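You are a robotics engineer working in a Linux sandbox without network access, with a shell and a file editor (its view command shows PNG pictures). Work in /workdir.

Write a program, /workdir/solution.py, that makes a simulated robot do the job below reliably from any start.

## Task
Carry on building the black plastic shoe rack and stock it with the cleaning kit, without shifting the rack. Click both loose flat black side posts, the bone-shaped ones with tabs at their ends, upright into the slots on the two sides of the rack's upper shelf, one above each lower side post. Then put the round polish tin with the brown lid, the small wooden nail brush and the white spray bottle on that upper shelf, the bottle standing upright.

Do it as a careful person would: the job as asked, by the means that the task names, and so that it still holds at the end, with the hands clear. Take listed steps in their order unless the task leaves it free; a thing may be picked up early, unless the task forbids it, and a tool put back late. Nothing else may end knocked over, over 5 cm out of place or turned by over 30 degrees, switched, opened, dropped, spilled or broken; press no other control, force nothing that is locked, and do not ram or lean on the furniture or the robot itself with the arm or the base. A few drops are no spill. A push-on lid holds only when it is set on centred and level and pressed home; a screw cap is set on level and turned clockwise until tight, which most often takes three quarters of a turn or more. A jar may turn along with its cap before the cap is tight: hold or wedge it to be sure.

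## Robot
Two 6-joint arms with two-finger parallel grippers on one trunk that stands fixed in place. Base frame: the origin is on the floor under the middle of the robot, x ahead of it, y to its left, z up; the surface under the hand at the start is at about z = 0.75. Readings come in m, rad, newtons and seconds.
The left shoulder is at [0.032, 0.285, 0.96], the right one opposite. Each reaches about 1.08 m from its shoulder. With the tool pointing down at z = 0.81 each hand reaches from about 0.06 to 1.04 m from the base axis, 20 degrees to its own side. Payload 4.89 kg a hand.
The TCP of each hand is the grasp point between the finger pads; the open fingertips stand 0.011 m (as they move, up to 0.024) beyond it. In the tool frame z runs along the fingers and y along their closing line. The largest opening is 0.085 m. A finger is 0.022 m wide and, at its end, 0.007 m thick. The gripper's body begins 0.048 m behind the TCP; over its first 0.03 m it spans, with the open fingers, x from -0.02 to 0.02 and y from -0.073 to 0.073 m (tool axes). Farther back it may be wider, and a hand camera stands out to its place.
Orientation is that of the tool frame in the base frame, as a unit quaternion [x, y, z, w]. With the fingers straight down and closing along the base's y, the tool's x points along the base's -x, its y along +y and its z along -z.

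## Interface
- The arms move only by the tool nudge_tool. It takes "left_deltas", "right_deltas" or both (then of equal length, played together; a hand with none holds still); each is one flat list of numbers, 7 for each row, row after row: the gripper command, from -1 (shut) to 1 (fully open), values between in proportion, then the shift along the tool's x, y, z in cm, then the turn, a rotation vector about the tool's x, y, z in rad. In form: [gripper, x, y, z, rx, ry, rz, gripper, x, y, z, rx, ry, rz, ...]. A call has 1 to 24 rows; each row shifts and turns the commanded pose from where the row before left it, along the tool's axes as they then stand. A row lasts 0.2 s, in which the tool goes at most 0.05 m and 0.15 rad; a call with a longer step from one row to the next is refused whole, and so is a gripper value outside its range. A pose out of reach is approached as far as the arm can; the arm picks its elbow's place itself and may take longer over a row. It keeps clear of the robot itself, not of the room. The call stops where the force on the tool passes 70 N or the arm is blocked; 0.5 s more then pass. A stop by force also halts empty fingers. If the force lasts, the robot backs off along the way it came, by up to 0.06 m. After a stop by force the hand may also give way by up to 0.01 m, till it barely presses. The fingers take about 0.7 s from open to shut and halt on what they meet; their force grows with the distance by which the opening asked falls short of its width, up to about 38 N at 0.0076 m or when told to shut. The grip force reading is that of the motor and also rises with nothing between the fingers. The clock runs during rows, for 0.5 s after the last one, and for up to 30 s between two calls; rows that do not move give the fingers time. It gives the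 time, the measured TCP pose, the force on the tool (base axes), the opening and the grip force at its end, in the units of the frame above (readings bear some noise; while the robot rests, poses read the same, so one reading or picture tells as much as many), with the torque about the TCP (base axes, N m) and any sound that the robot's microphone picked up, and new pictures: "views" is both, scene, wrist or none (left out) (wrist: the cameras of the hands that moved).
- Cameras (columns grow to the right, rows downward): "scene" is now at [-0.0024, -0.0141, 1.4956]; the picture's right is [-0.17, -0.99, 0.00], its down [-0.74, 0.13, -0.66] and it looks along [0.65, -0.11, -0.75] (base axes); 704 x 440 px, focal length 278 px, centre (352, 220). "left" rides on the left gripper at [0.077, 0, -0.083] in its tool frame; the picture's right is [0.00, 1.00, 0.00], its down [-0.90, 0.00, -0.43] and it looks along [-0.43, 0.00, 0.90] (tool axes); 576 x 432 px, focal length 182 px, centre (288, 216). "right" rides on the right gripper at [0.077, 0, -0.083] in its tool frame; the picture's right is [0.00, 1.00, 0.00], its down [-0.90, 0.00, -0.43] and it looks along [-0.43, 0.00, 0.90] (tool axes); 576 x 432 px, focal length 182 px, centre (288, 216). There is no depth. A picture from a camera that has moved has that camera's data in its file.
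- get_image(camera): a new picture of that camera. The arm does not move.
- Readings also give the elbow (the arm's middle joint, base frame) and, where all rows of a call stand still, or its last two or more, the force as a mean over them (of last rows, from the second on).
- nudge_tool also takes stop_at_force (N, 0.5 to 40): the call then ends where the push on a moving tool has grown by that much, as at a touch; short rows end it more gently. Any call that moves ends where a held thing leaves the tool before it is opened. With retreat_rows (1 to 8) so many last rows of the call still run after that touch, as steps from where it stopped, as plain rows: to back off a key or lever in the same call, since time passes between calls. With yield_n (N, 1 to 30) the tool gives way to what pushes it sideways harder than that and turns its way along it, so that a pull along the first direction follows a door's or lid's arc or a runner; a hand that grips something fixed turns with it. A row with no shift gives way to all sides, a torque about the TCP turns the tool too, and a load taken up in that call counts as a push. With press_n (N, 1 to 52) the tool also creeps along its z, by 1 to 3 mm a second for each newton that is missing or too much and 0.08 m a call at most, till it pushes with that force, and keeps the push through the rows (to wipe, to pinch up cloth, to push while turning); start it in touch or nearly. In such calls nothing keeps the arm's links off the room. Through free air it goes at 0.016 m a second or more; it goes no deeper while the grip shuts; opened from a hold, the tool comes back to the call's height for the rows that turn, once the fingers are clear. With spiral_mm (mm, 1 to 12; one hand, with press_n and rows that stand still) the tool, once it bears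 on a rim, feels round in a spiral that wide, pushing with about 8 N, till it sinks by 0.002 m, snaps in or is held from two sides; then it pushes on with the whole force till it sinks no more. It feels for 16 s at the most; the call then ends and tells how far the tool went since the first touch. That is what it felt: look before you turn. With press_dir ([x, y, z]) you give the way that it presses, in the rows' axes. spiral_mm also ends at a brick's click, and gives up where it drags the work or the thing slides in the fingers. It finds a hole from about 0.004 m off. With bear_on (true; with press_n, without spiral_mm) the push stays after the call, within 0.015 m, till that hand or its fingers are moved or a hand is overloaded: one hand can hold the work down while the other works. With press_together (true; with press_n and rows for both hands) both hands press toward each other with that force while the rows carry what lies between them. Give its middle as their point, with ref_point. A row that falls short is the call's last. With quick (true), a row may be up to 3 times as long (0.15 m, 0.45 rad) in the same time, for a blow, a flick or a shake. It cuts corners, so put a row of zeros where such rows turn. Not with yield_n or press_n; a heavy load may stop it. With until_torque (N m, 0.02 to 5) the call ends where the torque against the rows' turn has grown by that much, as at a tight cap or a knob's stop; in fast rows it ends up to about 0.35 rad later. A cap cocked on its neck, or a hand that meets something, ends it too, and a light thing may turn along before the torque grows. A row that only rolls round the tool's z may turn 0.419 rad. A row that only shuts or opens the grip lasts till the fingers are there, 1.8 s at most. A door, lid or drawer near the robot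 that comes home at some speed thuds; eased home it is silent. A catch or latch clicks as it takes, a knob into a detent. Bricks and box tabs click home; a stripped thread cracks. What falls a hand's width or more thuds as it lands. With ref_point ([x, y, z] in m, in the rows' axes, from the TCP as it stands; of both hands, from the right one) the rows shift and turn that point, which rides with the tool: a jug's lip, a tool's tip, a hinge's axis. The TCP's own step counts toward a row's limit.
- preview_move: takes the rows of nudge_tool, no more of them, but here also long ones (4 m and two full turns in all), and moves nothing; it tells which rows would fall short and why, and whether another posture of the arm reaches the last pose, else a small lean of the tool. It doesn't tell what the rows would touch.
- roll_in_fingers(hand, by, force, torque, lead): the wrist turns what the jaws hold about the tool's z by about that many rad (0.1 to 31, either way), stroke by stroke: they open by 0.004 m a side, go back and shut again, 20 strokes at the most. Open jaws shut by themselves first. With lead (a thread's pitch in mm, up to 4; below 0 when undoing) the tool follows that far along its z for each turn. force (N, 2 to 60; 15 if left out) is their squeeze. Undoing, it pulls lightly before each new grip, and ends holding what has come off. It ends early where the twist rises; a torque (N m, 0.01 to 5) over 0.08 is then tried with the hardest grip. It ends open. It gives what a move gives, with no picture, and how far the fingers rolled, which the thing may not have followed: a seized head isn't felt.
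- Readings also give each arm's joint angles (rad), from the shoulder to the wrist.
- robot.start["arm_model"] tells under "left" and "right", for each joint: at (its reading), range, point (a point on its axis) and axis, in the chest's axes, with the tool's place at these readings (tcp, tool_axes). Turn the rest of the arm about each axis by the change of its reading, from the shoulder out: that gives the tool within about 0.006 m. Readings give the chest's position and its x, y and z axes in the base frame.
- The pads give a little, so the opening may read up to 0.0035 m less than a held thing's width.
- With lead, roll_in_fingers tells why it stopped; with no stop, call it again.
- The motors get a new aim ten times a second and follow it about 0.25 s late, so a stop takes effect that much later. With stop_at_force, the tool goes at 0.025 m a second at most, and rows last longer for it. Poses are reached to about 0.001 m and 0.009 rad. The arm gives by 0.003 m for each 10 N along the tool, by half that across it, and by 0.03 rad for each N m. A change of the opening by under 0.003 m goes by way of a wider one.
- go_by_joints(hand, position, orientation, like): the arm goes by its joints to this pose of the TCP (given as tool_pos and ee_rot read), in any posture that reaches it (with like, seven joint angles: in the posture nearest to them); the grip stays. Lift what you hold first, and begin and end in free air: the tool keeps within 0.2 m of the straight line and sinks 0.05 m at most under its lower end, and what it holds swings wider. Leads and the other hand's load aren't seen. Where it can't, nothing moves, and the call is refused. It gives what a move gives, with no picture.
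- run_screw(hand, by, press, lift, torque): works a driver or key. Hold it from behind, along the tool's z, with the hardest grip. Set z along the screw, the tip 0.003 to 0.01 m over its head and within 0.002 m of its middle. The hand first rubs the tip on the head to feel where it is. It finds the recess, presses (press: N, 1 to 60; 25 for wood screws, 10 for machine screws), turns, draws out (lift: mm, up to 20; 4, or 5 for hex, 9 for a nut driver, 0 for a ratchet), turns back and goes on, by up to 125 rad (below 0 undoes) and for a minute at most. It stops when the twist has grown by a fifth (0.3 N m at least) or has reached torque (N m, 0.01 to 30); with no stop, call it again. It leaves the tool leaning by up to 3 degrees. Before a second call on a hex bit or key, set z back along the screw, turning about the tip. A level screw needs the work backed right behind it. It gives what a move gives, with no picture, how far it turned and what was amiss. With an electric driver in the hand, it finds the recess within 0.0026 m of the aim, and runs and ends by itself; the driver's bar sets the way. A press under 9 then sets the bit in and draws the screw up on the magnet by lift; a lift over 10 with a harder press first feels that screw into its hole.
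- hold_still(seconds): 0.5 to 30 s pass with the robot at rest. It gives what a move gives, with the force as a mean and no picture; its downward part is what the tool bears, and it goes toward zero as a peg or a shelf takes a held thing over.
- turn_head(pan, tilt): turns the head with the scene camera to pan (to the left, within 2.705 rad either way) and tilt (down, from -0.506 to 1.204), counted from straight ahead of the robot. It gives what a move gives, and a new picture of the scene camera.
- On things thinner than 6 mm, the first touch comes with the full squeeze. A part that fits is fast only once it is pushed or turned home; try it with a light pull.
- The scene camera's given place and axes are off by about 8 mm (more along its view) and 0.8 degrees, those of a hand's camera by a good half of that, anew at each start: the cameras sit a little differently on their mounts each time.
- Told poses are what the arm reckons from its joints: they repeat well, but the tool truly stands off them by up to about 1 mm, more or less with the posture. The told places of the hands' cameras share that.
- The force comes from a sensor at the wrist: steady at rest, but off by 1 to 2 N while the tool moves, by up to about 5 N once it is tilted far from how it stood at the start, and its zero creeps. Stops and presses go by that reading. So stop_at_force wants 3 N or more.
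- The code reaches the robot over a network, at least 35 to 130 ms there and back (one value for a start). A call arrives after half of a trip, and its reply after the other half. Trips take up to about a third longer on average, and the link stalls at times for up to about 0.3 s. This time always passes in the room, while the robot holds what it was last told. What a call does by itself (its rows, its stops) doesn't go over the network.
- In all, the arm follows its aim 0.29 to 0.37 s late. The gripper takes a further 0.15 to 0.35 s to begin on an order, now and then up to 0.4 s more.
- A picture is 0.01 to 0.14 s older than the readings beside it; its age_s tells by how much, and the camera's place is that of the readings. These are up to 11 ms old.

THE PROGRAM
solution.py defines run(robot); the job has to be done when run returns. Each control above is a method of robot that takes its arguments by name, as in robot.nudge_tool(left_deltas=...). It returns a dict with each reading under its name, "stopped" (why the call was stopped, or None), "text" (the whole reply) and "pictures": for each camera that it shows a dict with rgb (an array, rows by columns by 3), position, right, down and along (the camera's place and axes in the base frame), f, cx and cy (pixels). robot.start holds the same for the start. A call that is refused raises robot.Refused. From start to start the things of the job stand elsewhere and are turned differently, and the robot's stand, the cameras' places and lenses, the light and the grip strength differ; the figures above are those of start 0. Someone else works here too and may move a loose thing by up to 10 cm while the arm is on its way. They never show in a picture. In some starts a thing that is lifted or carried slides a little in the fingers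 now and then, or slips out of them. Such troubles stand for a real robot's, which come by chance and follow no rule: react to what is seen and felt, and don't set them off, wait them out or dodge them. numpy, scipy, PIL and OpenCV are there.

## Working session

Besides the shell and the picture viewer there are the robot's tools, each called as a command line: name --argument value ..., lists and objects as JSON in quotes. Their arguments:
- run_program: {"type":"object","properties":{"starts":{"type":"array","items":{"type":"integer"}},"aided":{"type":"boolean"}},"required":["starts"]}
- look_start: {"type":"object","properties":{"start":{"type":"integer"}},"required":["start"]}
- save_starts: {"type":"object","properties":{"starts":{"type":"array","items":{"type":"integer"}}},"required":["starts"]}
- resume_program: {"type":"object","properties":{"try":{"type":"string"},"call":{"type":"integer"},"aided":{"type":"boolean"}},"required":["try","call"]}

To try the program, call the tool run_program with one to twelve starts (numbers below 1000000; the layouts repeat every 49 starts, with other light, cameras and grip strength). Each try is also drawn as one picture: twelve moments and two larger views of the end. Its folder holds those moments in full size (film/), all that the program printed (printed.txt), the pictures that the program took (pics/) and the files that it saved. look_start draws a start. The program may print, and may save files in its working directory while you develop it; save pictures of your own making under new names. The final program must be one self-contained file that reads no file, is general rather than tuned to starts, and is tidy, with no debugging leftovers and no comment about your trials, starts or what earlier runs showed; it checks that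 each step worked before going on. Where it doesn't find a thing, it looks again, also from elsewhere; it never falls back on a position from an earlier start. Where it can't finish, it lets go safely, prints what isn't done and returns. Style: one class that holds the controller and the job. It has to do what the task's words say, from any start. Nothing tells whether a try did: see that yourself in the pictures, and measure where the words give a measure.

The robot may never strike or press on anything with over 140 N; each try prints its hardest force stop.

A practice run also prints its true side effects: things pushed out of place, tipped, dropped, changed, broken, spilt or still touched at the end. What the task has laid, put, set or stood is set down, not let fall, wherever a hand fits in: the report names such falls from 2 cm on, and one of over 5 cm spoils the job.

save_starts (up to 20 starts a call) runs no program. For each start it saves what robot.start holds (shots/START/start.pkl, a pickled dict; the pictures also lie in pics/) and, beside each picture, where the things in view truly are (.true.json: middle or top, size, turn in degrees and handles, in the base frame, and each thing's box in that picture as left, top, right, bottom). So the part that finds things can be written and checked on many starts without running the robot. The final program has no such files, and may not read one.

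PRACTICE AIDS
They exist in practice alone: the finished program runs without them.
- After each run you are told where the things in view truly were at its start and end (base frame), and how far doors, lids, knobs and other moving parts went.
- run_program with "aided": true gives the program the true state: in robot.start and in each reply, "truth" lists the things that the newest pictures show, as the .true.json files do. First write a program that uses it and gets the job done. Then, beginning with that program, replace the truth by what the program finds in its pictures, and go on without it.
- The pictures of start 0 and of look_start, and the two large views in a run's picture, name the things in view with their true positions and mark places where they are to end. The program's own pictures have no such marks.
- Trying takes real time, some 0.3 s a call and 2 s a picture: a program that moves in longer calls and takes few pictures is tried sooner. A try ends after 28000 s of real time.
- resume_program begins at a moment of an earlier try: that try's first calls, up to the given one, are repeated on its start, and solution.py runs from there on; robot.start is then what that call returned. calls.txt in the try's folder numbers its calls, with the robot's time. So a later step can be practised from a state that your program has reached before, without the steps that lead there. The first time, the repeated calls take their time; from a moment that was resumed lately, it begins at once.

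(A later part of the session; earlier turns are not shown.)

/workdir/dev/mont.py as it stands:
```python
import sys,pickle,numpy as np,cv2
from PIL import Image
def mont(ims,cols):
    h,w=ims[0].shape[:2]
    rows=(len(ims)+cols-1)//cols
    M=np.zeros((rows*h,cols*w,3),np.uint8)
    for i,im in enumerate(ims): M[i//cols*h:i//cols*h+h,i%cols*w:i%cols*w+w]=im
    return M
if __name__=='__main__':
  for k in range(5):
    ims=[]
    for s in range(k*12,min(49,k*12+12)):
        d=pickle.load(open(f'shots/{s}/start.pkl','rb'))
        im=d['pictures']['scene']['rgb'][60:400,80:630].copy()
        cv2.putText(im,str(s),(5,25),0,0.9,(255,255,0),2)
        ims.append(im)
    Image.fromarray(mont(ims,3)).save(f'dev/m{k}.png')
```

View /workdir/dev/m0.png

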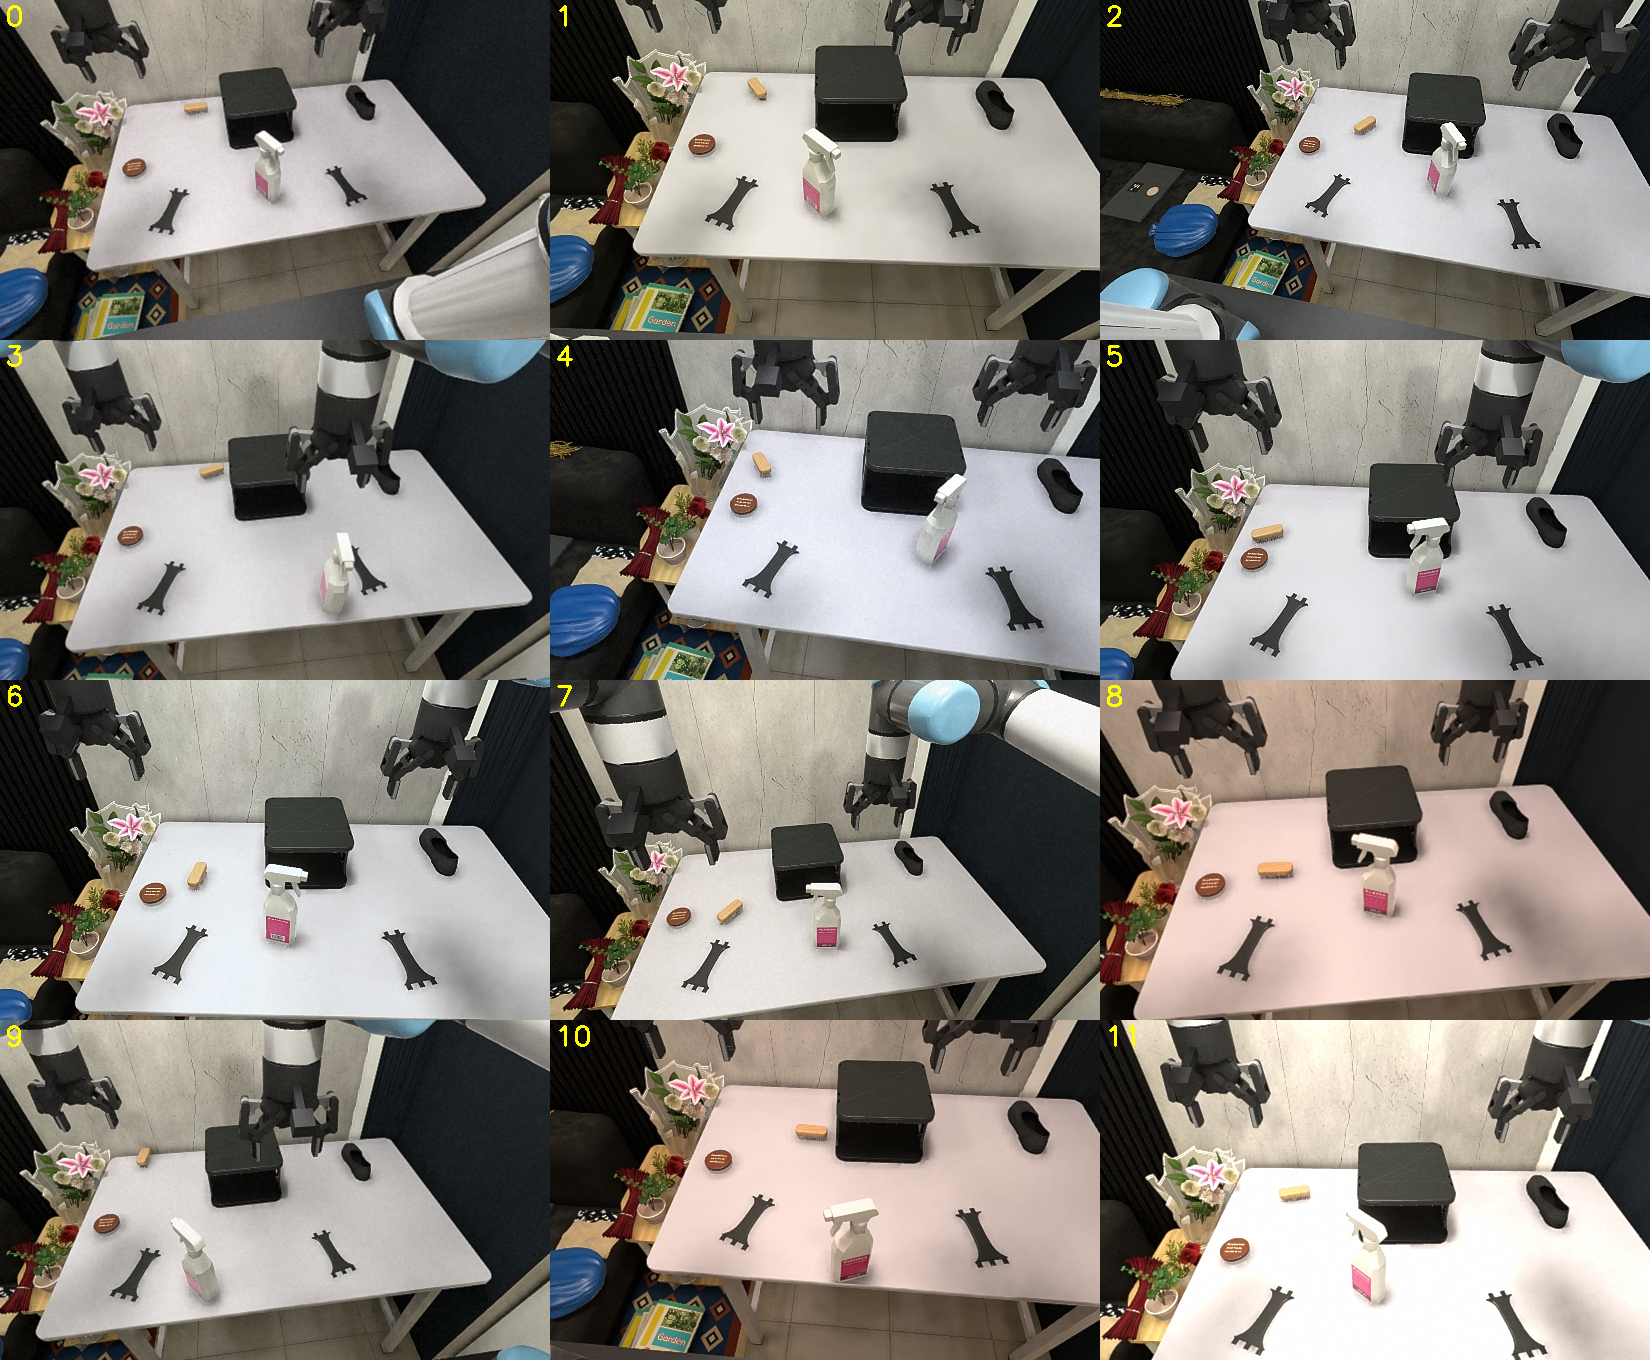

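```bash
cd /workdir && cat > dev/summ2.py <<'E'
import json,pickle,glob
for s in range(49):
    seen={}
    for c in ['scene','left','right']:
        for t in json.load(open(f'shots/{s}/pics/000_{c}.true.json'))['things']:
            if 'centre' in t: seen[(t['name'],tuple(t['centre']))]=t
    out=''
    for k,t in sorted(seen.items()):
        n={'middle rack shelf':'R','nail brush':'br','shoe cleaner spray bottle':'bo','brown shoe polish tin':'t','loose side post':'p'}.get(t['name'])
        if n: out+=f" {n}({t['centre'][0]:.3f},{t['centre'][1]:.3f},{t['yaw']:.0f})"
        elif t['name'] not in('spray trigger','lower side post','brown polish lid'): out+=str(t)
    print(s,out)
E
python3 dev/summ2.py
```

```text
0  t(0.670,0.320,-90) p(0.489,0.193,-80) R(0.842,-0.127,-88) br(0.958,0.113,-87) bo(0.496,-0.115,30)
1  t(0.670,0.370,-90) R(0.842,-0.077,-88) br(0.930,0.250,-147) bo(0.483,0.018,45)
2  t(0.670,0.370,-90) R(0.842,-0.077,-88) br(0.806,0.195,144) bo(0.571,-0.092,27)
3  t(0.670,0.370,-90) p(0.489,0.243,-80) R(0.842,-0.077,-88) br(0.971,0.129,-70) bo(0.391,-0.203,-6)
4  t(0.670,0.320,-90) R(0.842,-0.127,-88) br(0.842,0.313,33) bo(0.580,-0.182,-37)
5  t(0.620,0.370,-90) R(0.792,-0.077,-88) br(0.721,0.361,-67) bo(0.560,-0.100,-74)
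6  t(0.670,0.370,-90) R(0.842,-0.077,-88) br(0.745,0.254,-9) bo(0.541,-0.009,76)
7  t(0.720,0.370,-90) R(0.892,-0.077,-88) br(0.719,0.201,-41) bo(0.566,-0.101,-97)
8  t(0.620,0.370,-90) R(0.792,-0.077,-88) br(0.656,0.201,87) bo(0.521,-0.062,-110)
9  t(0.670,0.420,-90) p(0.489,0.293,-80) R(0.842,-0.027,-88) br(1.007,0.365,175) bo(0.426,0.114,-140)
10  t(0.670,0.370,-90) R(0.842,-0.077,-88) br(0.804,0.121,-94) bo(0.371,-0.001,-70)
11  t(0.620,0.370,-90) R(0.792,-0.077,-88) br(0.846,0.253,-75) bo(0.518,0.018,-130)
12  t(0.620,0.420,-90) R(0.792,-0.027,-88) br(0.642,0.242,-21) bo(0.451,-0.146,158)
13  t(0.720,0.320,-90) R(0.892,-0.127,-88) br(0.732,0.218,-176) bo(0.724,0.062,-154)
14  t(0.670,0.370,-90) p(0.487,-0.315,110) R(0.842,-0.077,-88) br(0.875,0.179,-21) bo(0.543,0.037,74)
15  t(0.670,0.370,-90) R(0.842,-0.077,-88) br(0.816,0.158,-163) bo(0.437,-0.070,141)
16  t(0.720,0.320,-90) R(0.892,-0.127,-88) br(0.978,0.253,7) bo(0.437,-0.033,-112)
17  t(0.670,0.320,-90) p(0.487,-0.365,110) R(0.842,-0.127,-88) br(0.759,0.336,103) bo(0.434,-0.204,135)
18  t(0.620,0.370,-90) p(0.437,-0.315,110) R(0.792,-0.077,-88) br(0.765,0.335,98) bo(0.316,-0.069,-96)
19  t(0.720,0.320,-90) R(0.892,-0.127,-88) br(0.767,0.159,-126) bo(0.438,-0.200,-162)
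20  t(0.720,0.320,-90) p(0.537,-0.365,110) R(0.892,-0.127,-88) br(0.824,0.282,26) bo(0.620,-0.218,174)
21  t(0.720,0.420,-90) R(0.892,-0.027,-88) br(0.712,0.289,-158) bo(0.518,0.154,149)
22  t(0.670,0.320,-90) R(0.842,-0.127,-88) br(0.923,0.196,151) bo(0.469,0.003,-87)
23  t(0.670,0.420,-90) p(0.487,-0.265,110) R(0.842,-0.027,-88) br(0.946,0.174,50) bo(0.384,-0.039,-116)
24  t(0.620,0.370,-90) p(0.437,-0.315,110) R(0.792,-0.077,-88) br(0.617,0.243,103) bo(0.558,0.085,-138)
25  t(0.670,0.420,-90) R(0.842,-0.027,-88) br(0.656,0.261,-134) bo(0.399,-0.125,85)
26  t(0.670,0.370,-90) R(0.842,-0.077,-88) br(0.862,0.152,-4) bo(0.487,-0.065,-153)
27  t(0.620,0.370,-90) R(0.792,-0.077,-88) br(0.678,0.215,128) bo(0.525,-0.129,95)
28  t(0.670,0.370,-90) R(0.842,-0.077,-88) br(0.950,0.324,-63) bo(0.596,-0.088,162)
29  t(0.670,0.320,-90) R(0.842,-0.127,-88) br(0.889,0.300,-55) bo(0.429,-0.145,42)
30  t(0.670,0.320,-90) R(0.842,-0.127,-88) br(0.858,0.150,-69) bo(0.584,-0.073,109)
31  t(0.670,0.370,-90) p(0.489,0.243,-80) R(0.842,-0.077,-88) br(0.930,0.194,-177) bo(0.536,-0.033,130)
32  t(0.670,0.320,-90) p(0.489,0.193,-80) R(0.842,-0.127,-88) br(0.902,0.132,40) bo(0.437,-0.092,-180)
33  t(0.720,0.420,-90) R(0.892,-0.027,-88) br(0.775,0.241,62) bo(0.469,-0.071,-76)
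34  t(0.720,0.320,-90) R(0.892,-0.127,-88) br(0.957,0.102,171) bo(0.623,-0.068,-162)
35  t(0.620,0.370,-90) R(0.792,-0.077,-88) br(0.808,0.260,28) bo(0.360,-0.075,-106)
36  t(0.720,0.420,-90) R(0.892,-0.027,-88) br(0.852,0.389,71) bo(0.596,-0.104,-93)
37  t(0.670,0.370,-90) p(0.487,-0.315,110) p(0.489,0.243,-80) R(0.842,-0.077,-88) br(0.984,0.190,-58) bo(0.560,-0.131,121)
38  t(0.720,0.370,-90) R(0.892,-0.077,-88) br(0.903,0.359,88) bo(0.626,-0.081,6)
39  t(0.670,0.420,-90) p(0.487,-0.265,110) R(0.842,-0.027,-88) br(0.718,0.275,-123) bo(0.473,-0.069,-141)
40  t(0.720,0.370,-90) R(0.892,-0.077,-88) br(0.793,0.275,29) bo(0.662,-0.065,-87)
41  t(0.720,0.370,-90) R(0.892,-0.077,-88) br(1.044,0.206,146) bo(0.677,-0.164,-119)
42  t(0.620,0.320,-90) R(0.792,-0.127,-88) br(0.711,0.370,-116) bo(0.568,-0.144,27)
43  t(0.670,0.370,-90) p(0.487,-0.315,110) R(0.842,-0.077,-88) br(0.849,0.148,168) bo(0.390,-0.058,3)
44  t(0.620,0.370,-90) R(0.792,-0.077,-88) br(0.660,0.278,-7) bo(0.425,-0.076,52)
45  t(0.670,0.370,-90) R(0.842,-0.077,-88) br(0.678,0.190,-180) bo(0.397,-0.209,-170)
46  t(0.670,0.420,-90) p(0.489,0.293,-80) R(0.842,-0.027,-88) br(0.869,0.419,23) bo(0.587,0.119,12)
47  t(0.720,0.370,-90) p(0.539,0.243,-80) R(0.892,-0.077,-88) br(0.991,0.123,128) bo(0.511,0.049,-96)
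48  t(0.620,0.320,-90) R(0.792,-0.127,-88) br(0.971,0.282,-80) bo(0.523,-0.202,2)
```

View /workdir/dev/m1.png

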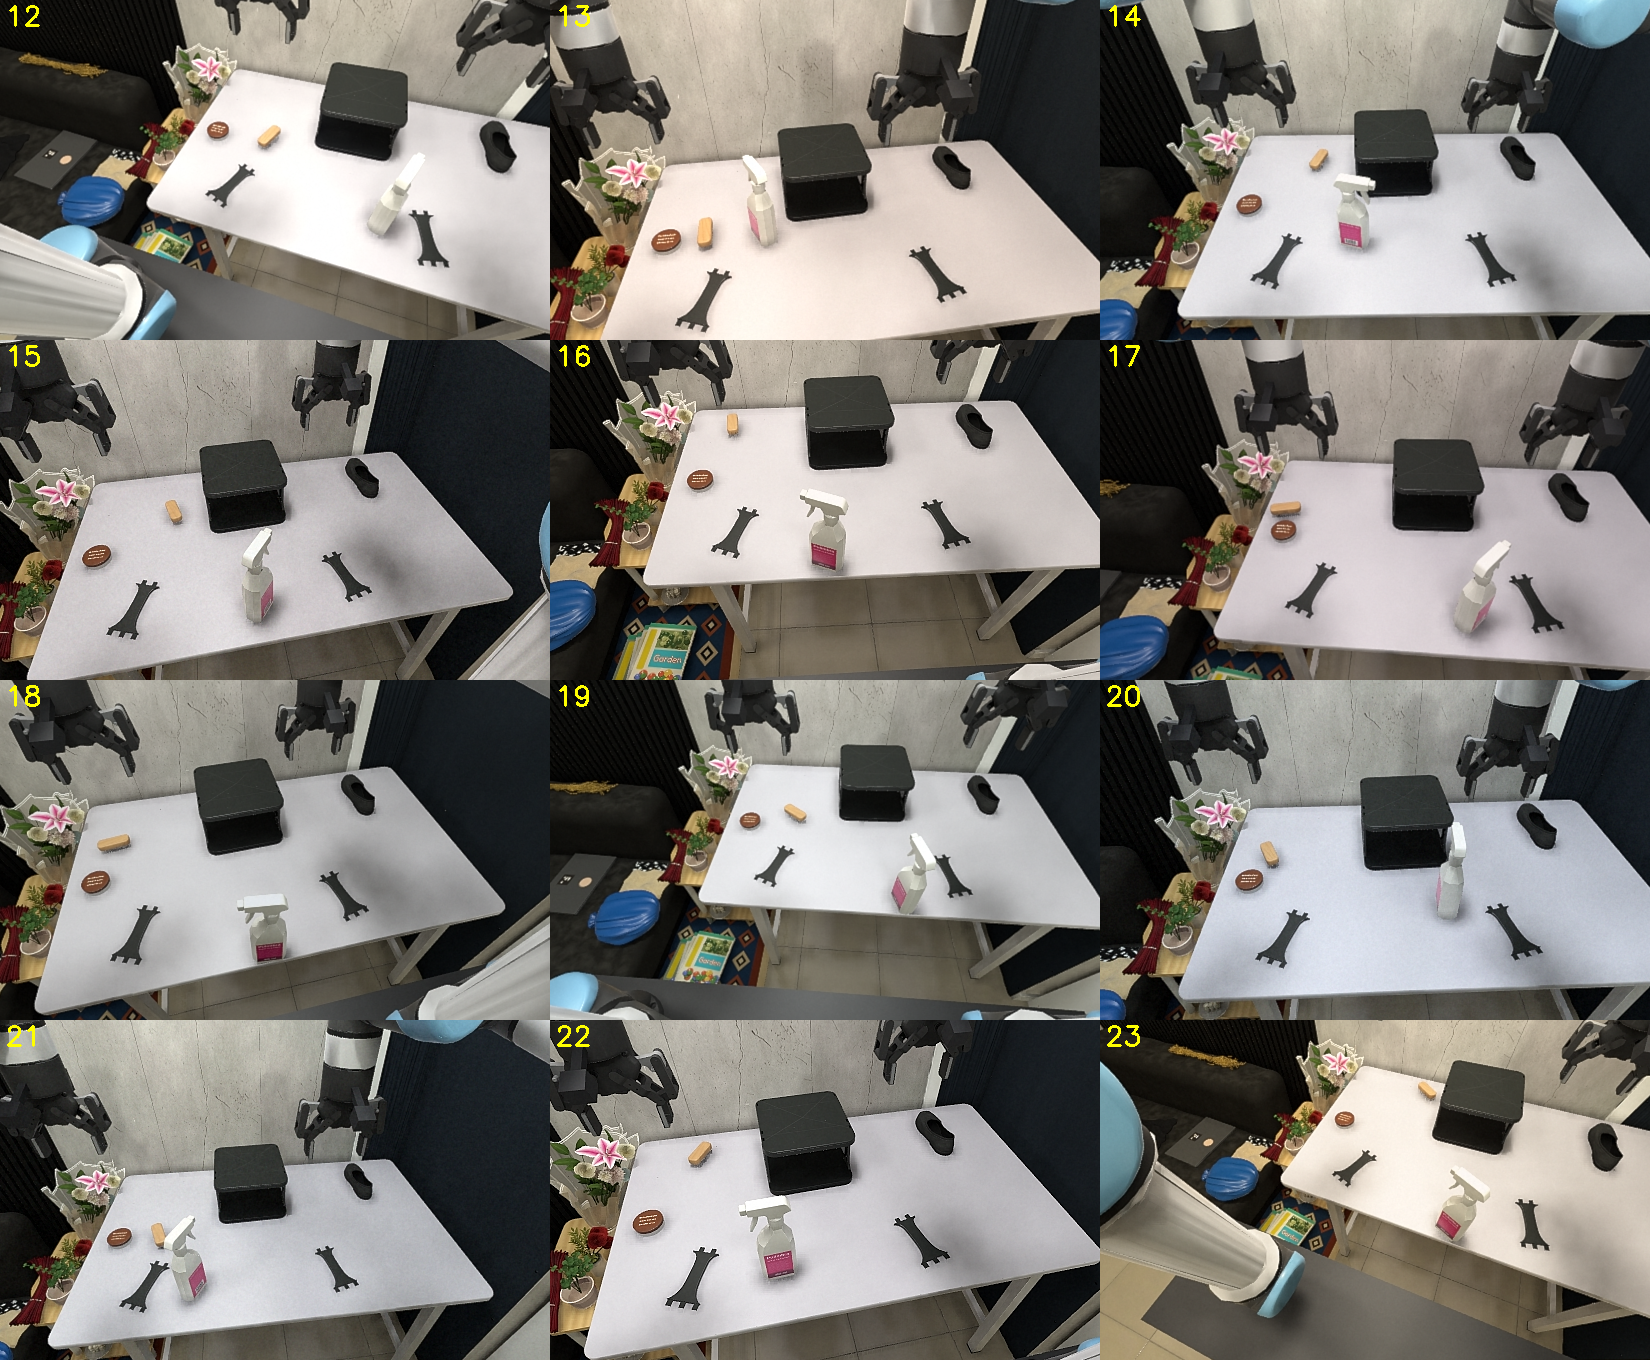

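```bash
cd /workdir && cat > dev/base.py <<'E'
import numpy as np, cv2, pickle, json
from scipy.spatial.transform import Rotation as Rot
np.set_printoptions(precision=4, suppress=True, linewidth=160)
def unit(v):
    v=np.asarray(v,float); return v/np.linalg.norm(v)
def frame(z,x):
    z=unit(z); x=np.asarray(x,float); x=unit(x-z*(x@z)); return np.column_stack([x,np.cross(z,x),z])
def down(yaw=0.0, pitch=0.0):
    """tool down; yaw about vertical; pitch>0 tips the fingers forward (away from the camera side)"""
    return Rot.from_euler('z',yaw).as_matrix()@Rot.from_euler('y',-pitch).as_matrix()@np.diag([-1.,1,-1])
class B:
    def __init__(s,robot):
        s.r=robot; s.last=robot.start; s.grip={'left':1.0,'right':1.0}; s.n=0; s.log=[]
    def pose(s,h):
        return np.array(s.last[h+'_tool_pos']),Rot.from_quat(s.last[h+'_ee_rot']).as_matrix()
    def rows(s,p0,R0,p1,R1,g,step=0.045,turn=0.14):
        rv=Rot.from_matrix(R0.T@R1).as_rotvec()
        n=max(1,int(np.ceil(max(np.linalg.norm(p1-p0)/step,np.linalg.norm(rv)/turn))))
        out=[];R=R0
        for i in range(n):
            out.append([g,*(100*R.T@(p1-p0)/n),*(rv/n)]); R=R@Rot.from_rotvec(rv/n).as_matrix()
        return out
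    def send(s,h,rows,**kw):
        views=kw.pop('views',None)
        for i in range(0,len(rows),24):
            k=dict(kw)
            if views and i+24>=len(rows): k['views']=views
            s.last=s.r.nudge_tool(**{h+'_deltas':[float(v) for r in rows[i:i+24] for v in r]},**k)
            if s.last['stopped']: print('STOP',s.last['stopped']); break
        return s.last
    def move(s,h,p,R=None,g=None,step=0.045,turn=0.14,**kw):
        p0,R0=s.pose(h); R=R0 if R is None else R; p=np.asarray(p,float)
        if g is not None: s.grip[h]=g
        r=s.send(h,s.rows(p0,R0,p,R,s.grip[h],step,turn),**kw)
        p1,R1=s.pose(h)
        print(h,'move',p,'err',(p1-p)*1000,'rot',np.degrees(Rot.from_matrix(R1@R.T).as_rotvec()),'F',r[h+'_contact_force'],'open',r[h+'_opening'],'q',r[h+'_joint angles'],'t',r['time_s'])
        return r
    def setgrip(s,h,g,**kw):
        s.grip[h]=g
        r=s.send(h,[[g,0,0,0,0,0,0]],**kw)
        print(h,'grip',g,r[h+'_opening'],r[h+'_gripper_force'],'F',r[h+'_contact_force'])
        return r
    def pic(s,c,name=None):
        r=s.r.get_image(camera=c); p=r['pictures'][c]
        d=dict(p); d['truth']=r.get('truth')
        for h in('left','right'):
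            d[h+'_pose']=s.pose(h); d[h+'_opening']=s.last[h+'_opening']
        s.n+=1
        pickle.dump(d,open(f'p_{name or s.n}.pkl','wb'))
        return d
E
cat > dev/e1.py <<'E'
def run(robot):
    b=B(robot)
    print([a for a in dir(robot) if not a.startswith('_')])
    print(robot.start.get('truth'))
    import os; print(os.getcwd())
    r=robot.get_image(camera='left'); print(r.keys()); print(r['text'])
    # left post at 0.489,0.193
    b.move('left',[0.52,0.193,0.90],down(0,-0.44)); b.pic('left','postL_a')
    print(b.last['text'])
    b.move('left',[0.489,0.193,0.82],down(np.radians(10),-0.44)); b.pic('left','postL_b')
    b.move('left',[0.489,0.193,0.80],down(np.radians(10),0)); b.pic('left','postL_c')
    b.move('left',[0.6,0.25,1.05],down(0,0))
    b.move('left',[0.80,0.0,1.05],down(0,0)); b.pic('left','rack_a')
    b.move('left',[0.80,-0.005,0.96],down(0,0)); b.pic('left','rack_b')
    b.move('left',[0.79,0.04,0.98],down(np.radians(-90),0)); b.pic('left','rack_c')
    b.move('left',[0.79,0.10,0.93],down(np.radians(-90),0.6)); b.pic('left','rack_d')
    b.move('left',[0.79,0.12,0.87],down(np.radians(-90),1.2)); b.pic('left','rack_e')
    b.move('left',[0.79,0.12,1.0],down(np.radians(-90),1.57)); b.pic('left','rack_f'); b.pic('scene','scene_f')
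    b.move('right',[0.78,-0.25,1.05],down(0,0)); b.pic('right','rack_g')
    b.move('right',[0.80,-0.25,0.96],down(0,0)); b.pic('right','rack_h')
E
cat dev/base.py dev/e1.py > solution.py
```

```text
(no output)
```

run_program --starts '[0]' --aided true

```text
start 0: the program ran to its end; ended at 24 s after 25 calls; force stops 0; side effects: none; picture: runs/004_start0/film.png
truly, at the start (base frame, m): middle rack shelf middle [0.842, -0.127, 0.906], turned -88.0 degrees; brown shoe polish tin middle [0.67, 0.32, 0.76], turned -90.0 degrees; middle rack shelf top [0.842, -0.127, 0.915], turned -88.0 degrees; nail brush middle [0.958, 0.113, 0.767], turned -87.0 degrees; shoe cleaner spray bottle middle [0.496, -0.115, 0.872], turned 30.0 degrees; spray trigger middle [0.473, -0.129, 0.948], turned to -0.0 degrees (shut 0.0, open 20.0); loose side post middle [0.489, 0.193, 0.754], turned -80.0 degrees
truly, at the end (base frame, m): middle rack shelf middle [0.842, -0.127, 0.906], turned -88.0 degrees; brown shoe polish tin middle [0.67, 0.32, 0.76], turned -90.0 degrees; middle rack shelf top [0.842, -0.127, 0.915], turned -88.0 degrees; nail brush middle [0.958, 0.113, 0.767], turned -87.0 degrees; shoe cleaner spray bottle middle [0.496, -0.115, 0.872], turned 30.0 degrees; lower side post middle [0.791, -0.25, 0.832], turned -88.0 degrees; lower corner post middle [0.953, -0.227, 0.832], turned -88.0 degrees; lower side post middle [0.784, -0.008, 0.832], turned -88.0 degrees; bottom rack shelf middle [0.841, -0.127, 0.758], turned -88.0 degrees; lower corner post middle [0.946, -0.021, 0.832], turned -88.0 degrees; brown polish lid middle [0.67, 0.32, 0.769], turned -90.0 degrees; spray trigger middle [0.473, -0.129, 0.948], turned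 to -0.0 degrees (shut 0.0, open 20.0); flat shoe middle [0.89, -0.582, 0.782], turned 0.0 degrees; loose side post middle [0.487, -0.365, 0.754], turned 110.0 degrees; loose side post middle [0.489, 0.193, 0.754], turned -80.0 degrees
truly, parts that move: spray trigger turns from 0 (shut) to 20 (open) degrees: -0 at the start, -0 to -0 on the way, -0 at the end
_torque: [-0.11, -0.03, 0.04]
left_opening: 0.0852
left_gripper_force: 0.1
left_joint angles: [0.161, 0.384, 0.0, 1.7, 1.653, 1.503, 0.143]
left_elbow: [0.2161, 0.3881, 1.3539]
right_tool_pos: [0.4956, -0.2622, 1.226]
right_ee_rot: [0.0, 1.0, 0.0, 0.0]
right_contact_force: [0.2, 0.1, 0.1]
right_wrist_torque: [-0.03, 0.01, 0.0]
right_opening: 0.0852
right_gripper_force: 0.1
right_joint angles: [0.054, -0.093, 0.0, 1.445, 1.353, 1.571, 0.054]
right_elbow: [0.0201, -0.4149, 1.3831]
left joints allow a turn about the tool's z of: [3.142, -2.793]
chest position: [-0.0001, -0.0002, 0.9599]
chest axes: [[1.0, 0.0, 0.0], [0.0, 1.0, 0.0], [0.0, 0.0, 1.0]]
head pan, tilt: [-0.168, 0.855]
left move [0.489 0.193 0.82 ] err [-0.9 -0.4  0. ] rot [0.1558 0.0857 0.1917] F [0.4, 0.4, 1.9] open 0.0852 q [0.14, 0.428, 0.0, 1.894, 1.897, 1.438, 0.291] t 3.4
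left move [0.489 0.193 0.8  ] err [0.  0.1 0.3] rot [-0.01    0.1142 -0.0158] F [0.0, -0.3, 0.6] open 0.0852 q [0.206, 0.333, 0.0, 2.189, 2.52, 1.571, 0.382] t 5.0
left move [0.6  0.25 1.05] err [-0.9  0.5 -0.5] rot [ 0.      0.2292 -0.1146] F [-0.4, 0.2, -0.1] open 0.0852 q [0.065, 0.161, 0.0, 1.637, 1.794, 1.571, 0.065] t 7.3
left move [0.8  0.   1.05] err [ 0.9 -0.8  0.5] rot [ 0.1146 -0.2292  0.    ] F [0.0, 0.1, -0.1] open 0.0852 q [0.36, 1.042, 0.0, 0.223, 1.269, 1.574, 0.36] t 9.6
left move [ 0.8   -0.005  0.96 ] err [0.5 0.6 0.7] rot [ 0.1146 -0.1146  0.    ] F [0.1, -0.3, 0.5] open 0.0852 q [0.363, 0.969, 0.0, 0.597, 1.567, 1.573, 0.363] t 11.1
left move [0.79 0.04 0.98] err [ 0.4 -0.6 -0.7] rot [-0.4052 -0.081   0.1621] F [-0.1, -0.3, 0.0] open 0.0852 q [0.314, 0.852, 0.0, 0.766, 1.621, 1.564, -1.253] t 14.3
left move [0.79 0.1  0.93] err [-0.3  0.   0.8] rot [ 0.3269  0.1548 -0.0479] F [-0.7, -1.5, 1.2] open 0.0852 q [0.07, 0.719, 0.0, 1.25, 2.014, 0.979, -1.487] t 16.1
left move [0.79 0.12 0.87] err [ 0.2  0.7 -0.6] rot [-0.1536  0.0423 -0.2253] F [-2.7, -2.8, 1.2] open 0.0852 q [-0.084, 0.874, 0.0, 1.4, 2.053, 0.377, -1.81] t 17.9
left move [0.79 0.12 1.  ] err [-0.4 -0.1  0. ] rot [ 0.4127 -0.0001  0.2292] F [-3.5, -4.1, -0.9] open 0.0852 q [-0.105, 0.911, 0.0, 0.967, 0.394, 0.099, -3.054] t 19.8
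right move [ 0.78 -0.25  1.05] err [ 0.7 -0.3 -0.6] rot [0.     0.1146 0.    ] F [-0.1, 0.3, 0.3] open 0.0852 q [0.049, 0.592, 0.0, 1.031, 1.621, 1.571, 0.049] t 22.3
right move [ 0.8  -0.25  0.96] err [0.  0.6 1.1] rot [0. 0. 0.] F [0.1, 0.3, 0.3] open 0.0852 q [0.049, 0.675, 0.0, 1.124, 1.798, 1.571, 0.049] t 23.7
```

```bash
cd /workdir && ls runs/004_start0 runs/004_start0/*/ ; head -c 3500 runs/004_start0/printed.txt; ls; head -5 runs/004_start0/calls.txt | cut -c1-300
```

```text
runs/004_start0:
calls.txt
film
film.png
p_postL_a.pkl
p_postL_b.pkl
p_postL_c.pkl
p_rack_a.pkl
p_rack_b.pkl
p_rack_c.pkl
p_rack_d.pkl
p_rack_e.pkl
p_rack_f.pkl
p_rack_g.pkl
p_rack_h.pkl
p_scene_f.pkl
pics
printed.txt
solution.py

runs/004_start0/film/:
00_0s.png
01_0s.png
02_5s.png
03_5s.png
04_11s.png
05_11s.png
06_16s.png
07_16s.png
08_20s.png
09_20s.png
10_24s.png
11_24s.png

runs/004_start0/pics/:
000_left.json
000_left.png
000_right.json
000_right.png
000_scene.json
000_scene.png
001_left.json
001_left.png
003_left.json
003_left.png
005_left.json
005_left.png
008_left.json
008_left.png
011_left.json
011_left.png
014_left.json
014_left.png
016_left.json
016_left.png
019_left.json
019_left.png
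021_left.json
021_left.png
023_left.json
023_left.png
024_scene.json
024_scene.png
026_right.json
026_right.png
028_right.json
028_right.png
['Refused', 'start']
[{'name': 'middle rack shelf', 'centre': [0.842, -0.127, 0.906], 'size': [0.252, 0.262, 0.017], 'yaw': -88.0, 'tilt': 0, 'foot_top_z': [0.898, 0.915]}, {'name': 'brown shoe polish tin', 'centre': [0.67, 0.32, 0.76], 'size': [0.072, 0.072, 0.02], 'yaw': -90.0, 'tilt': 0, 'foot_top_z': [0.75, 0.77]}, {'name': 'middle rack shelf', 'top': [0.842, -0.127, 0.915], 'size': [0.21, 0.23], 'yaw': -88.0}, {'name': 'nail brush', 'centre': [0.958, 0.113, 0.767], 'size': [0.095, 0.036, 0.034], 'yaw': -87.0, 'tilt': 0, 'foot_top_z': [0.75, 0.784]}, {'name': 'shoe cleaner spray bottle', 'centre': [0.496, -0.115, 0.872], 'size': [0.099, 0.05, 0.245], 'yaw': 30.0, 'tilt': 0, 'foot_top_z': [0.75, 0.995]}, {'name': 'spray trigger', 'centre': [0.473, -0.129, 0.948], 'handles': [[0.468, -0.132, 0.938]], 'moves': 'turns', 'axis': [0.51, -0.86, 0.0], 'pivot': [0.478, -0.126, 0.972], 'now': -0.0, 'shut_open': [0.0, 20.0]}, {'name': 'loose side post', 'centre': [0.489, 0.193, 0.754], 'size': [0.008, 0.077, 0.159], 'yaw': -80.0, 'tilt': 90, 'foot_top_z': [0.75, 0.757]}]
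/workdir/runs/004_start0
dict_keys(['stopped', 'text', 'taken', 'truth', 'pictures'])
taken
left move [0.52  0.193 0.9  ] err [0.4 0.3 0.6] rot [-0.1619 -0.252  -0.1987] F [0.4, 0.4, 1.4] open 0.0852 q [0.161, 0.384, 0.0, 1.7, 1.653, 1.503, 0.143] t 2.2
time_s: 2.2
left_tool_pos: [0.5204, 0.1933, 0.9006]
left_ee_rot: [0.002, 0.976, -0.001, -0.216]
left_contact_force: [0.4, 0.4, 1.4]
left_wrist_torque: [-0.11, -0.03, 0.04]
left_opening: 0.0852
left_gripper_force: 0.1
left_joint angles: [0.161, 0.384, 0.0, 1.7, 1.653, 1.503, 0.143]
left_elbow: [0.2161, 0.3881, 1.3539]
right_tool_pos: [0.4956, -0.2622, 1.226]
right_ee_rot: [0.0, 1.0, 0.0, 0.0]
right_contact_force: [0.2, 0.1, 0.1]
right_wrist_torque: [-0.03, 0.01, 0.0]
right_opening: 0.0852
right_gripper_force: 0.1
right_joint angles: [0.054, -0.093, 0.0, 1.445, 1.353, 1.571, 0.054]
right_elbow: [0.0201, -0.4149, 1.3831]
left joints allow a turn about the tool's z of: [3.142, -2.793]
chest position: [-0.0001, -0.0002, 0.9599]
chest axes: [[1.0, 0.0, 0.0], [0.0, 1.0, 0.0], [0.0, 0.0, 1.0]]
head pan, tilt: [-0.168, 0.855]
left move [0.489 0.193 0.82 ] err [-0.9 -0.4  0. ] rot [0.1558 0.0857 0.1917] F [0.4, 0.4, 1.9] open 0.0852 q [0.14, 0.428, 0.0, 1.894, 1.897, 1.438, 0.291] t 3.4
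left move [0.489 0.193 0.8  ] err [0.  0.1 0.3] rot [-0.01    0.1142 -0.0158] F [0.0, -0.3, 0.6] open 0.0852 q [0.206, 0.333, 0.0, 2.189, 2.52, 1.571, 0.382] t 5.0
left move [0.6  0.25 1.05] err [-0.9  0.5 -0.5] rot [ 0.      0.2292 -0.1146] F [-0.4, 0.2, -0.1] open 0.0852 q [0.065, 0.161, 0.0, 1.637, 1.794, 1.571, 0.065] t 7.3
left move [0.8  0.   1.05] err [ 0.9 -0.8  0.5] rot [ 0.1146 -0.2292  0.    ] F [0.0, 0.1, -0.1] open 0.0852 q [0.36, 1.042, 0.0, 0.223, 1.269, 1.574, 0.36] t 9.6
left move [ 0.8   -0.005  0.96 ] err [0.5 0.6 0.7] rot [ 0.1146 -0.1146  0.    ] F [0.1, -0.3, 0.5] open 0.0852 q [0.363, 0.969, 0.0, 0.597, 1.567, 1.573, 0.363] t 11.1
left move [0.79 0.04 0.98] err [ 0.4 -0.6 -0.7] rot [-0.4052 -0.081   0.1621] F [-0.1, -0.3, 0.0] open 0.0852 q [0.314, 0.852, 0.0, 0.766, 1.621, 1.564, -1.253] t 14.3
left move [0.79 0.1  0.93] err [-0.3  0.   0.8] rot [ 0.3269  0.1548 -0.0479] F [-0.7, -1.5, 1.2] open 0.0852 q [0.07, 0.719, 0.0, 1.25, 2.014, 0.979, -1.487] t 16.1
left move [0.79 0.12 0.87] err [ 0.2  0.7 -0.6] rot [-0.1536  0.0423 -0.2253] F [-2.7, -2.8, 1.2] open 0.0852 q [-0.084, 0.874, 0.0, 1.4, 2.053, 0.377, -1.81] t 17.9
left move [dev
pics
runs
shots
solution.py
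start0
1 0.1 s get_image
2 2.2 s nudge_tool
3 2.3 s get_image
4 3.4 s nudge_tool
5 3.5 s get_image
```

View /workdir/runs/004_start0/film.png

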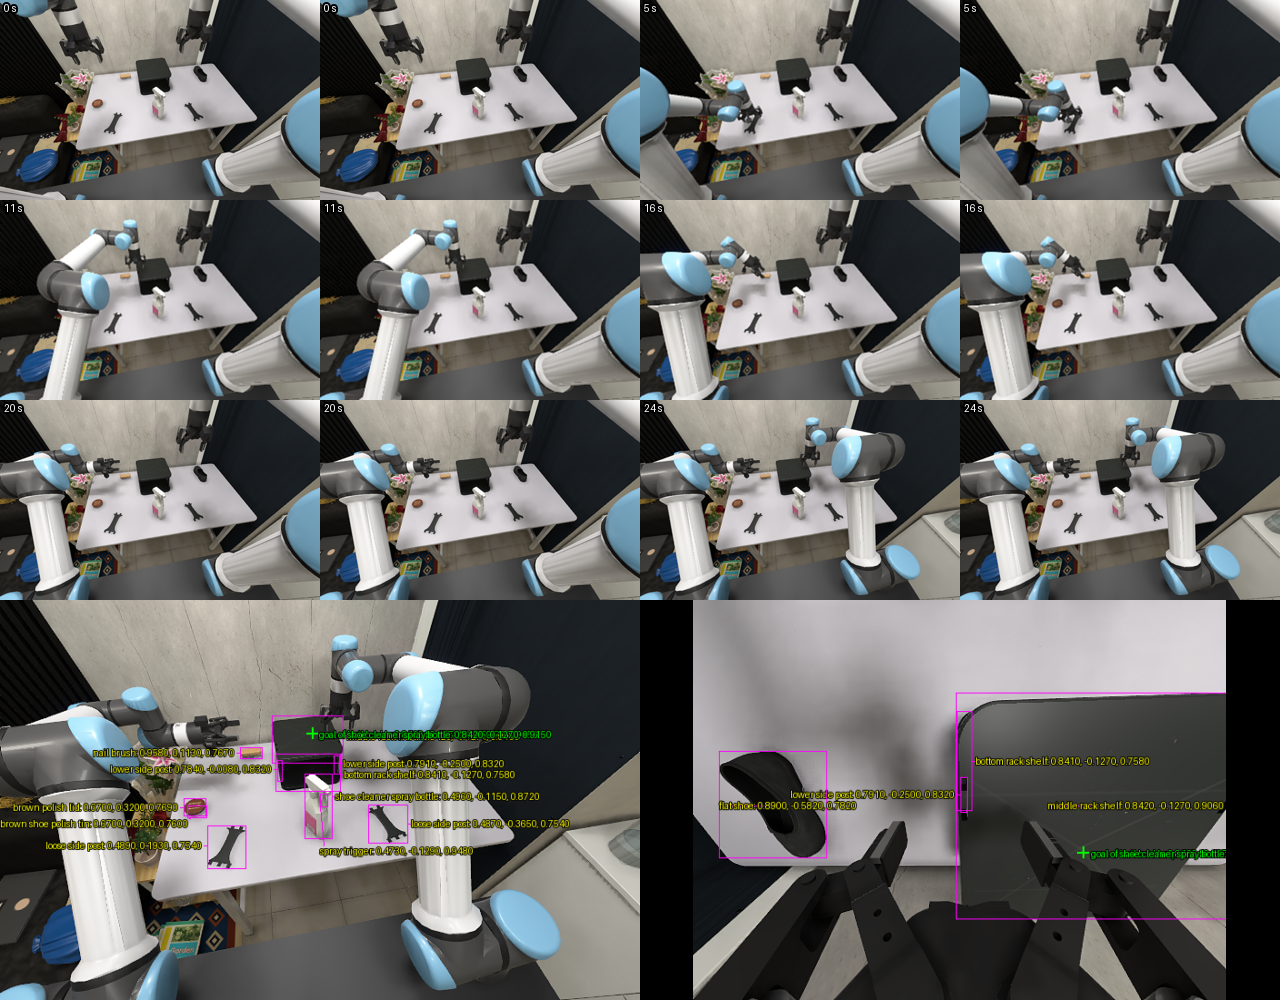

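```bash
cd /workdir && cat > dev/show.py <<'E'
import sys,pickle,numpy as np,cv2
from PIL import Image
sys.path.insert(0,'/workdir/dev')
from mont import mont
# usage: show.py out cols scale gamma files...
out,cols,sc,gam=sys.argv[1],int(sys.argv[2]),float(sys.argv[3]),float(sys.argv[4])
ims=[]
for f in sys.argv[5:]:
    crop=None
    if ':' in f: f,c=f.split(':'); crop=[int(v) for v in c.split(',')]
    im=pickle.load(open(f,'rb'))['rgb'] if f.endswith('pkl') else np.array(Image.open(f).convert('RGB'))
    if crop: im=im[crop[1]:crop[3],crop[0]:crop[2]]
    im=(255*(im/255.)**gam).astype(np.uint8)
    im=cv2.resize(im,None,fx=sc,fy=sc,interpolation=cv2.INTER_CUBIC if sc>=1 else cv2.INTER_AREA)
    if ims and im.shape!=ims[0].shape: im=cv2.resize(im,ims[0].shape[1::-1],interpolation=cv2.INTER_AREA)
    cv2.putText(im,'/'.join(f.split('/')[-3:]).replace('runs/','').replace('/pics',''),(3,14),0,0.45,(255,255,0),1)
    ims.append(im)
Image.fromarray(mont(ims,cols)).save(out)
E
R=runs/004_start0; python3 dev/show.py dev/v.png 3 1 0.55 $R/p_postL_{a,b,c}.pkl $R/p_rack_{a,b,c,d,e,f}.pkl
```

```text
(no output)
```

View /workdir/dev/v.png

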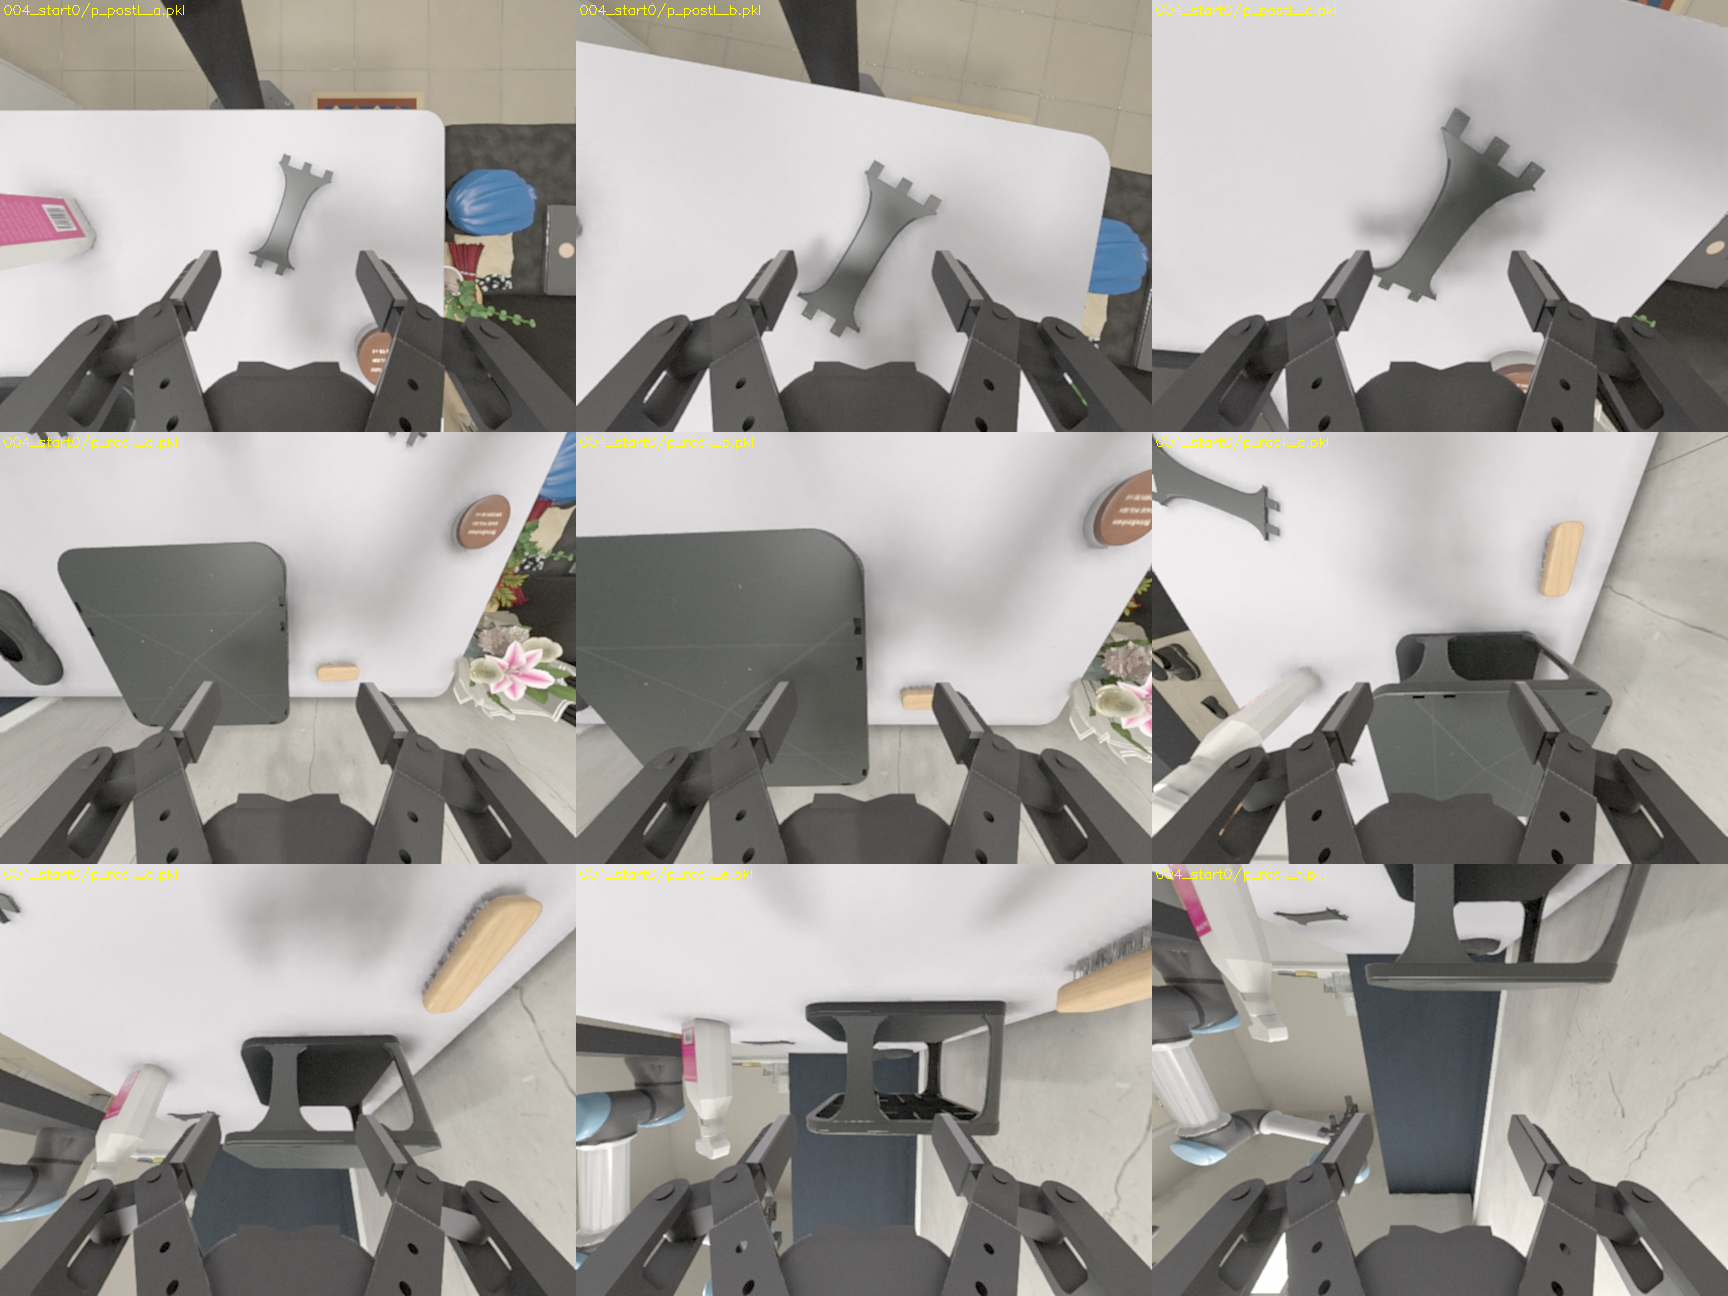

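```bash
cd /workdir && cat > dev/vis.py <<'E'
import numpy as np, cv2, pickle
from PIL import Image
def proj(p,X):
    d=np.asarray(X,float)-p['position']
    z=d@p['along']
    return np.stack([p['cx']+p['f']*(d@p['right'])/z,p['cy']+p['f']*(d@p['down'])/z],-1)
def ray(p,uv):
    uv=np.asarray(uv,float)
    return p['along']+((uv[...,0:1]-p['cx'])*p['right']+(uv[...,1:2]-p['cy'])*p['down'])/p['f']
def onz(p,uv,z):
    d=ray(p,uv); return p['position']+d*((z-p['position'][2])/d[...,2:3])
def rect(p,o,ax,ay,w,h,res,off=0.5):
    u=(np.arange(w)-w/2+0.5)*res; v=(np.arange(h)-h/2+0.5)*res
    X=np.asarray(o)+u[None,:,None]*np.asarray(ax)+v[:,None,None]*np.asarray(ay)
    uv=(proj(p,X)-off).astype(np.float32)
    return cv2.remap(p['rgb'],uv[...,0],uv[...,1],cv2.INTER_CUBIC)
def grid(im,res,step=0.01,col=(255,0,0)):
    im=im.copy(); h,w=im.shape[:2]; ov=im.copy()
    n=step/res
    for k in range(-40,41):
        x=int(round(w/2+k*n)); y=int(round(h/2+k*n))
        c=(0,255,0) if k==0 else col
        if 0<=x<w: cv2.line(ov,(x,0),(x,h),c,1); cv2.putText(im,str(int(round(k*step*1000))),(x+2,12),0,0.4,(255,255,0),1)
        if 0<=y<h: cv2.line(ov,(0,y),(w,y),c,1); cv2.putText(im,str(int(round(k*step*1000))),(2,y-2),0,0.4,(255,255,0),1)
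    return cv2.addWeighted(im,0.75,ov,0.25,0)
def gam(im,g): return (255*(im/255.)**g).astype(np.uint8)
def L(f): return pickle.load(open(f,'rb'))
def save(im,f='/workdir/dev/v.png'): Image.fromarray(im).save(f)
E
cat > dev/t1.py <<'E'
from vis import *
R='../runs/004_start0/'
a=np.radians(-10)
ims=[]
for n in 'bc':
    p=L(R+f'p_postL_{n}.pkl')
    ims.append(grid(gam(rect(p,[0.489,0.193,0.755],[np.cos(a),np.sin(a),0],[np.sin(a),-np.cos(a),0],950,500,0.0002),0.6),0.0002))
a=np.radians(2)
i2=[]
for n,y in [('b',-0.008),('h',-0.25)]:
    p=L(R+f'p_rack_{n}.pkl')
    i2.append(grid(gam(rect(p,[0.784 if n=='b' else 0.791,y,0.915],[np.cos(a),np.sin(a),0],[np.sin(a),-np.cos(a),0],800,500,0.00015),0.5),0.00015))
save(np.hstack([np.vstack(ims),np.vstack(i2)]))
E
cd dev; python3 t1.py
```

```text
(no output)
```

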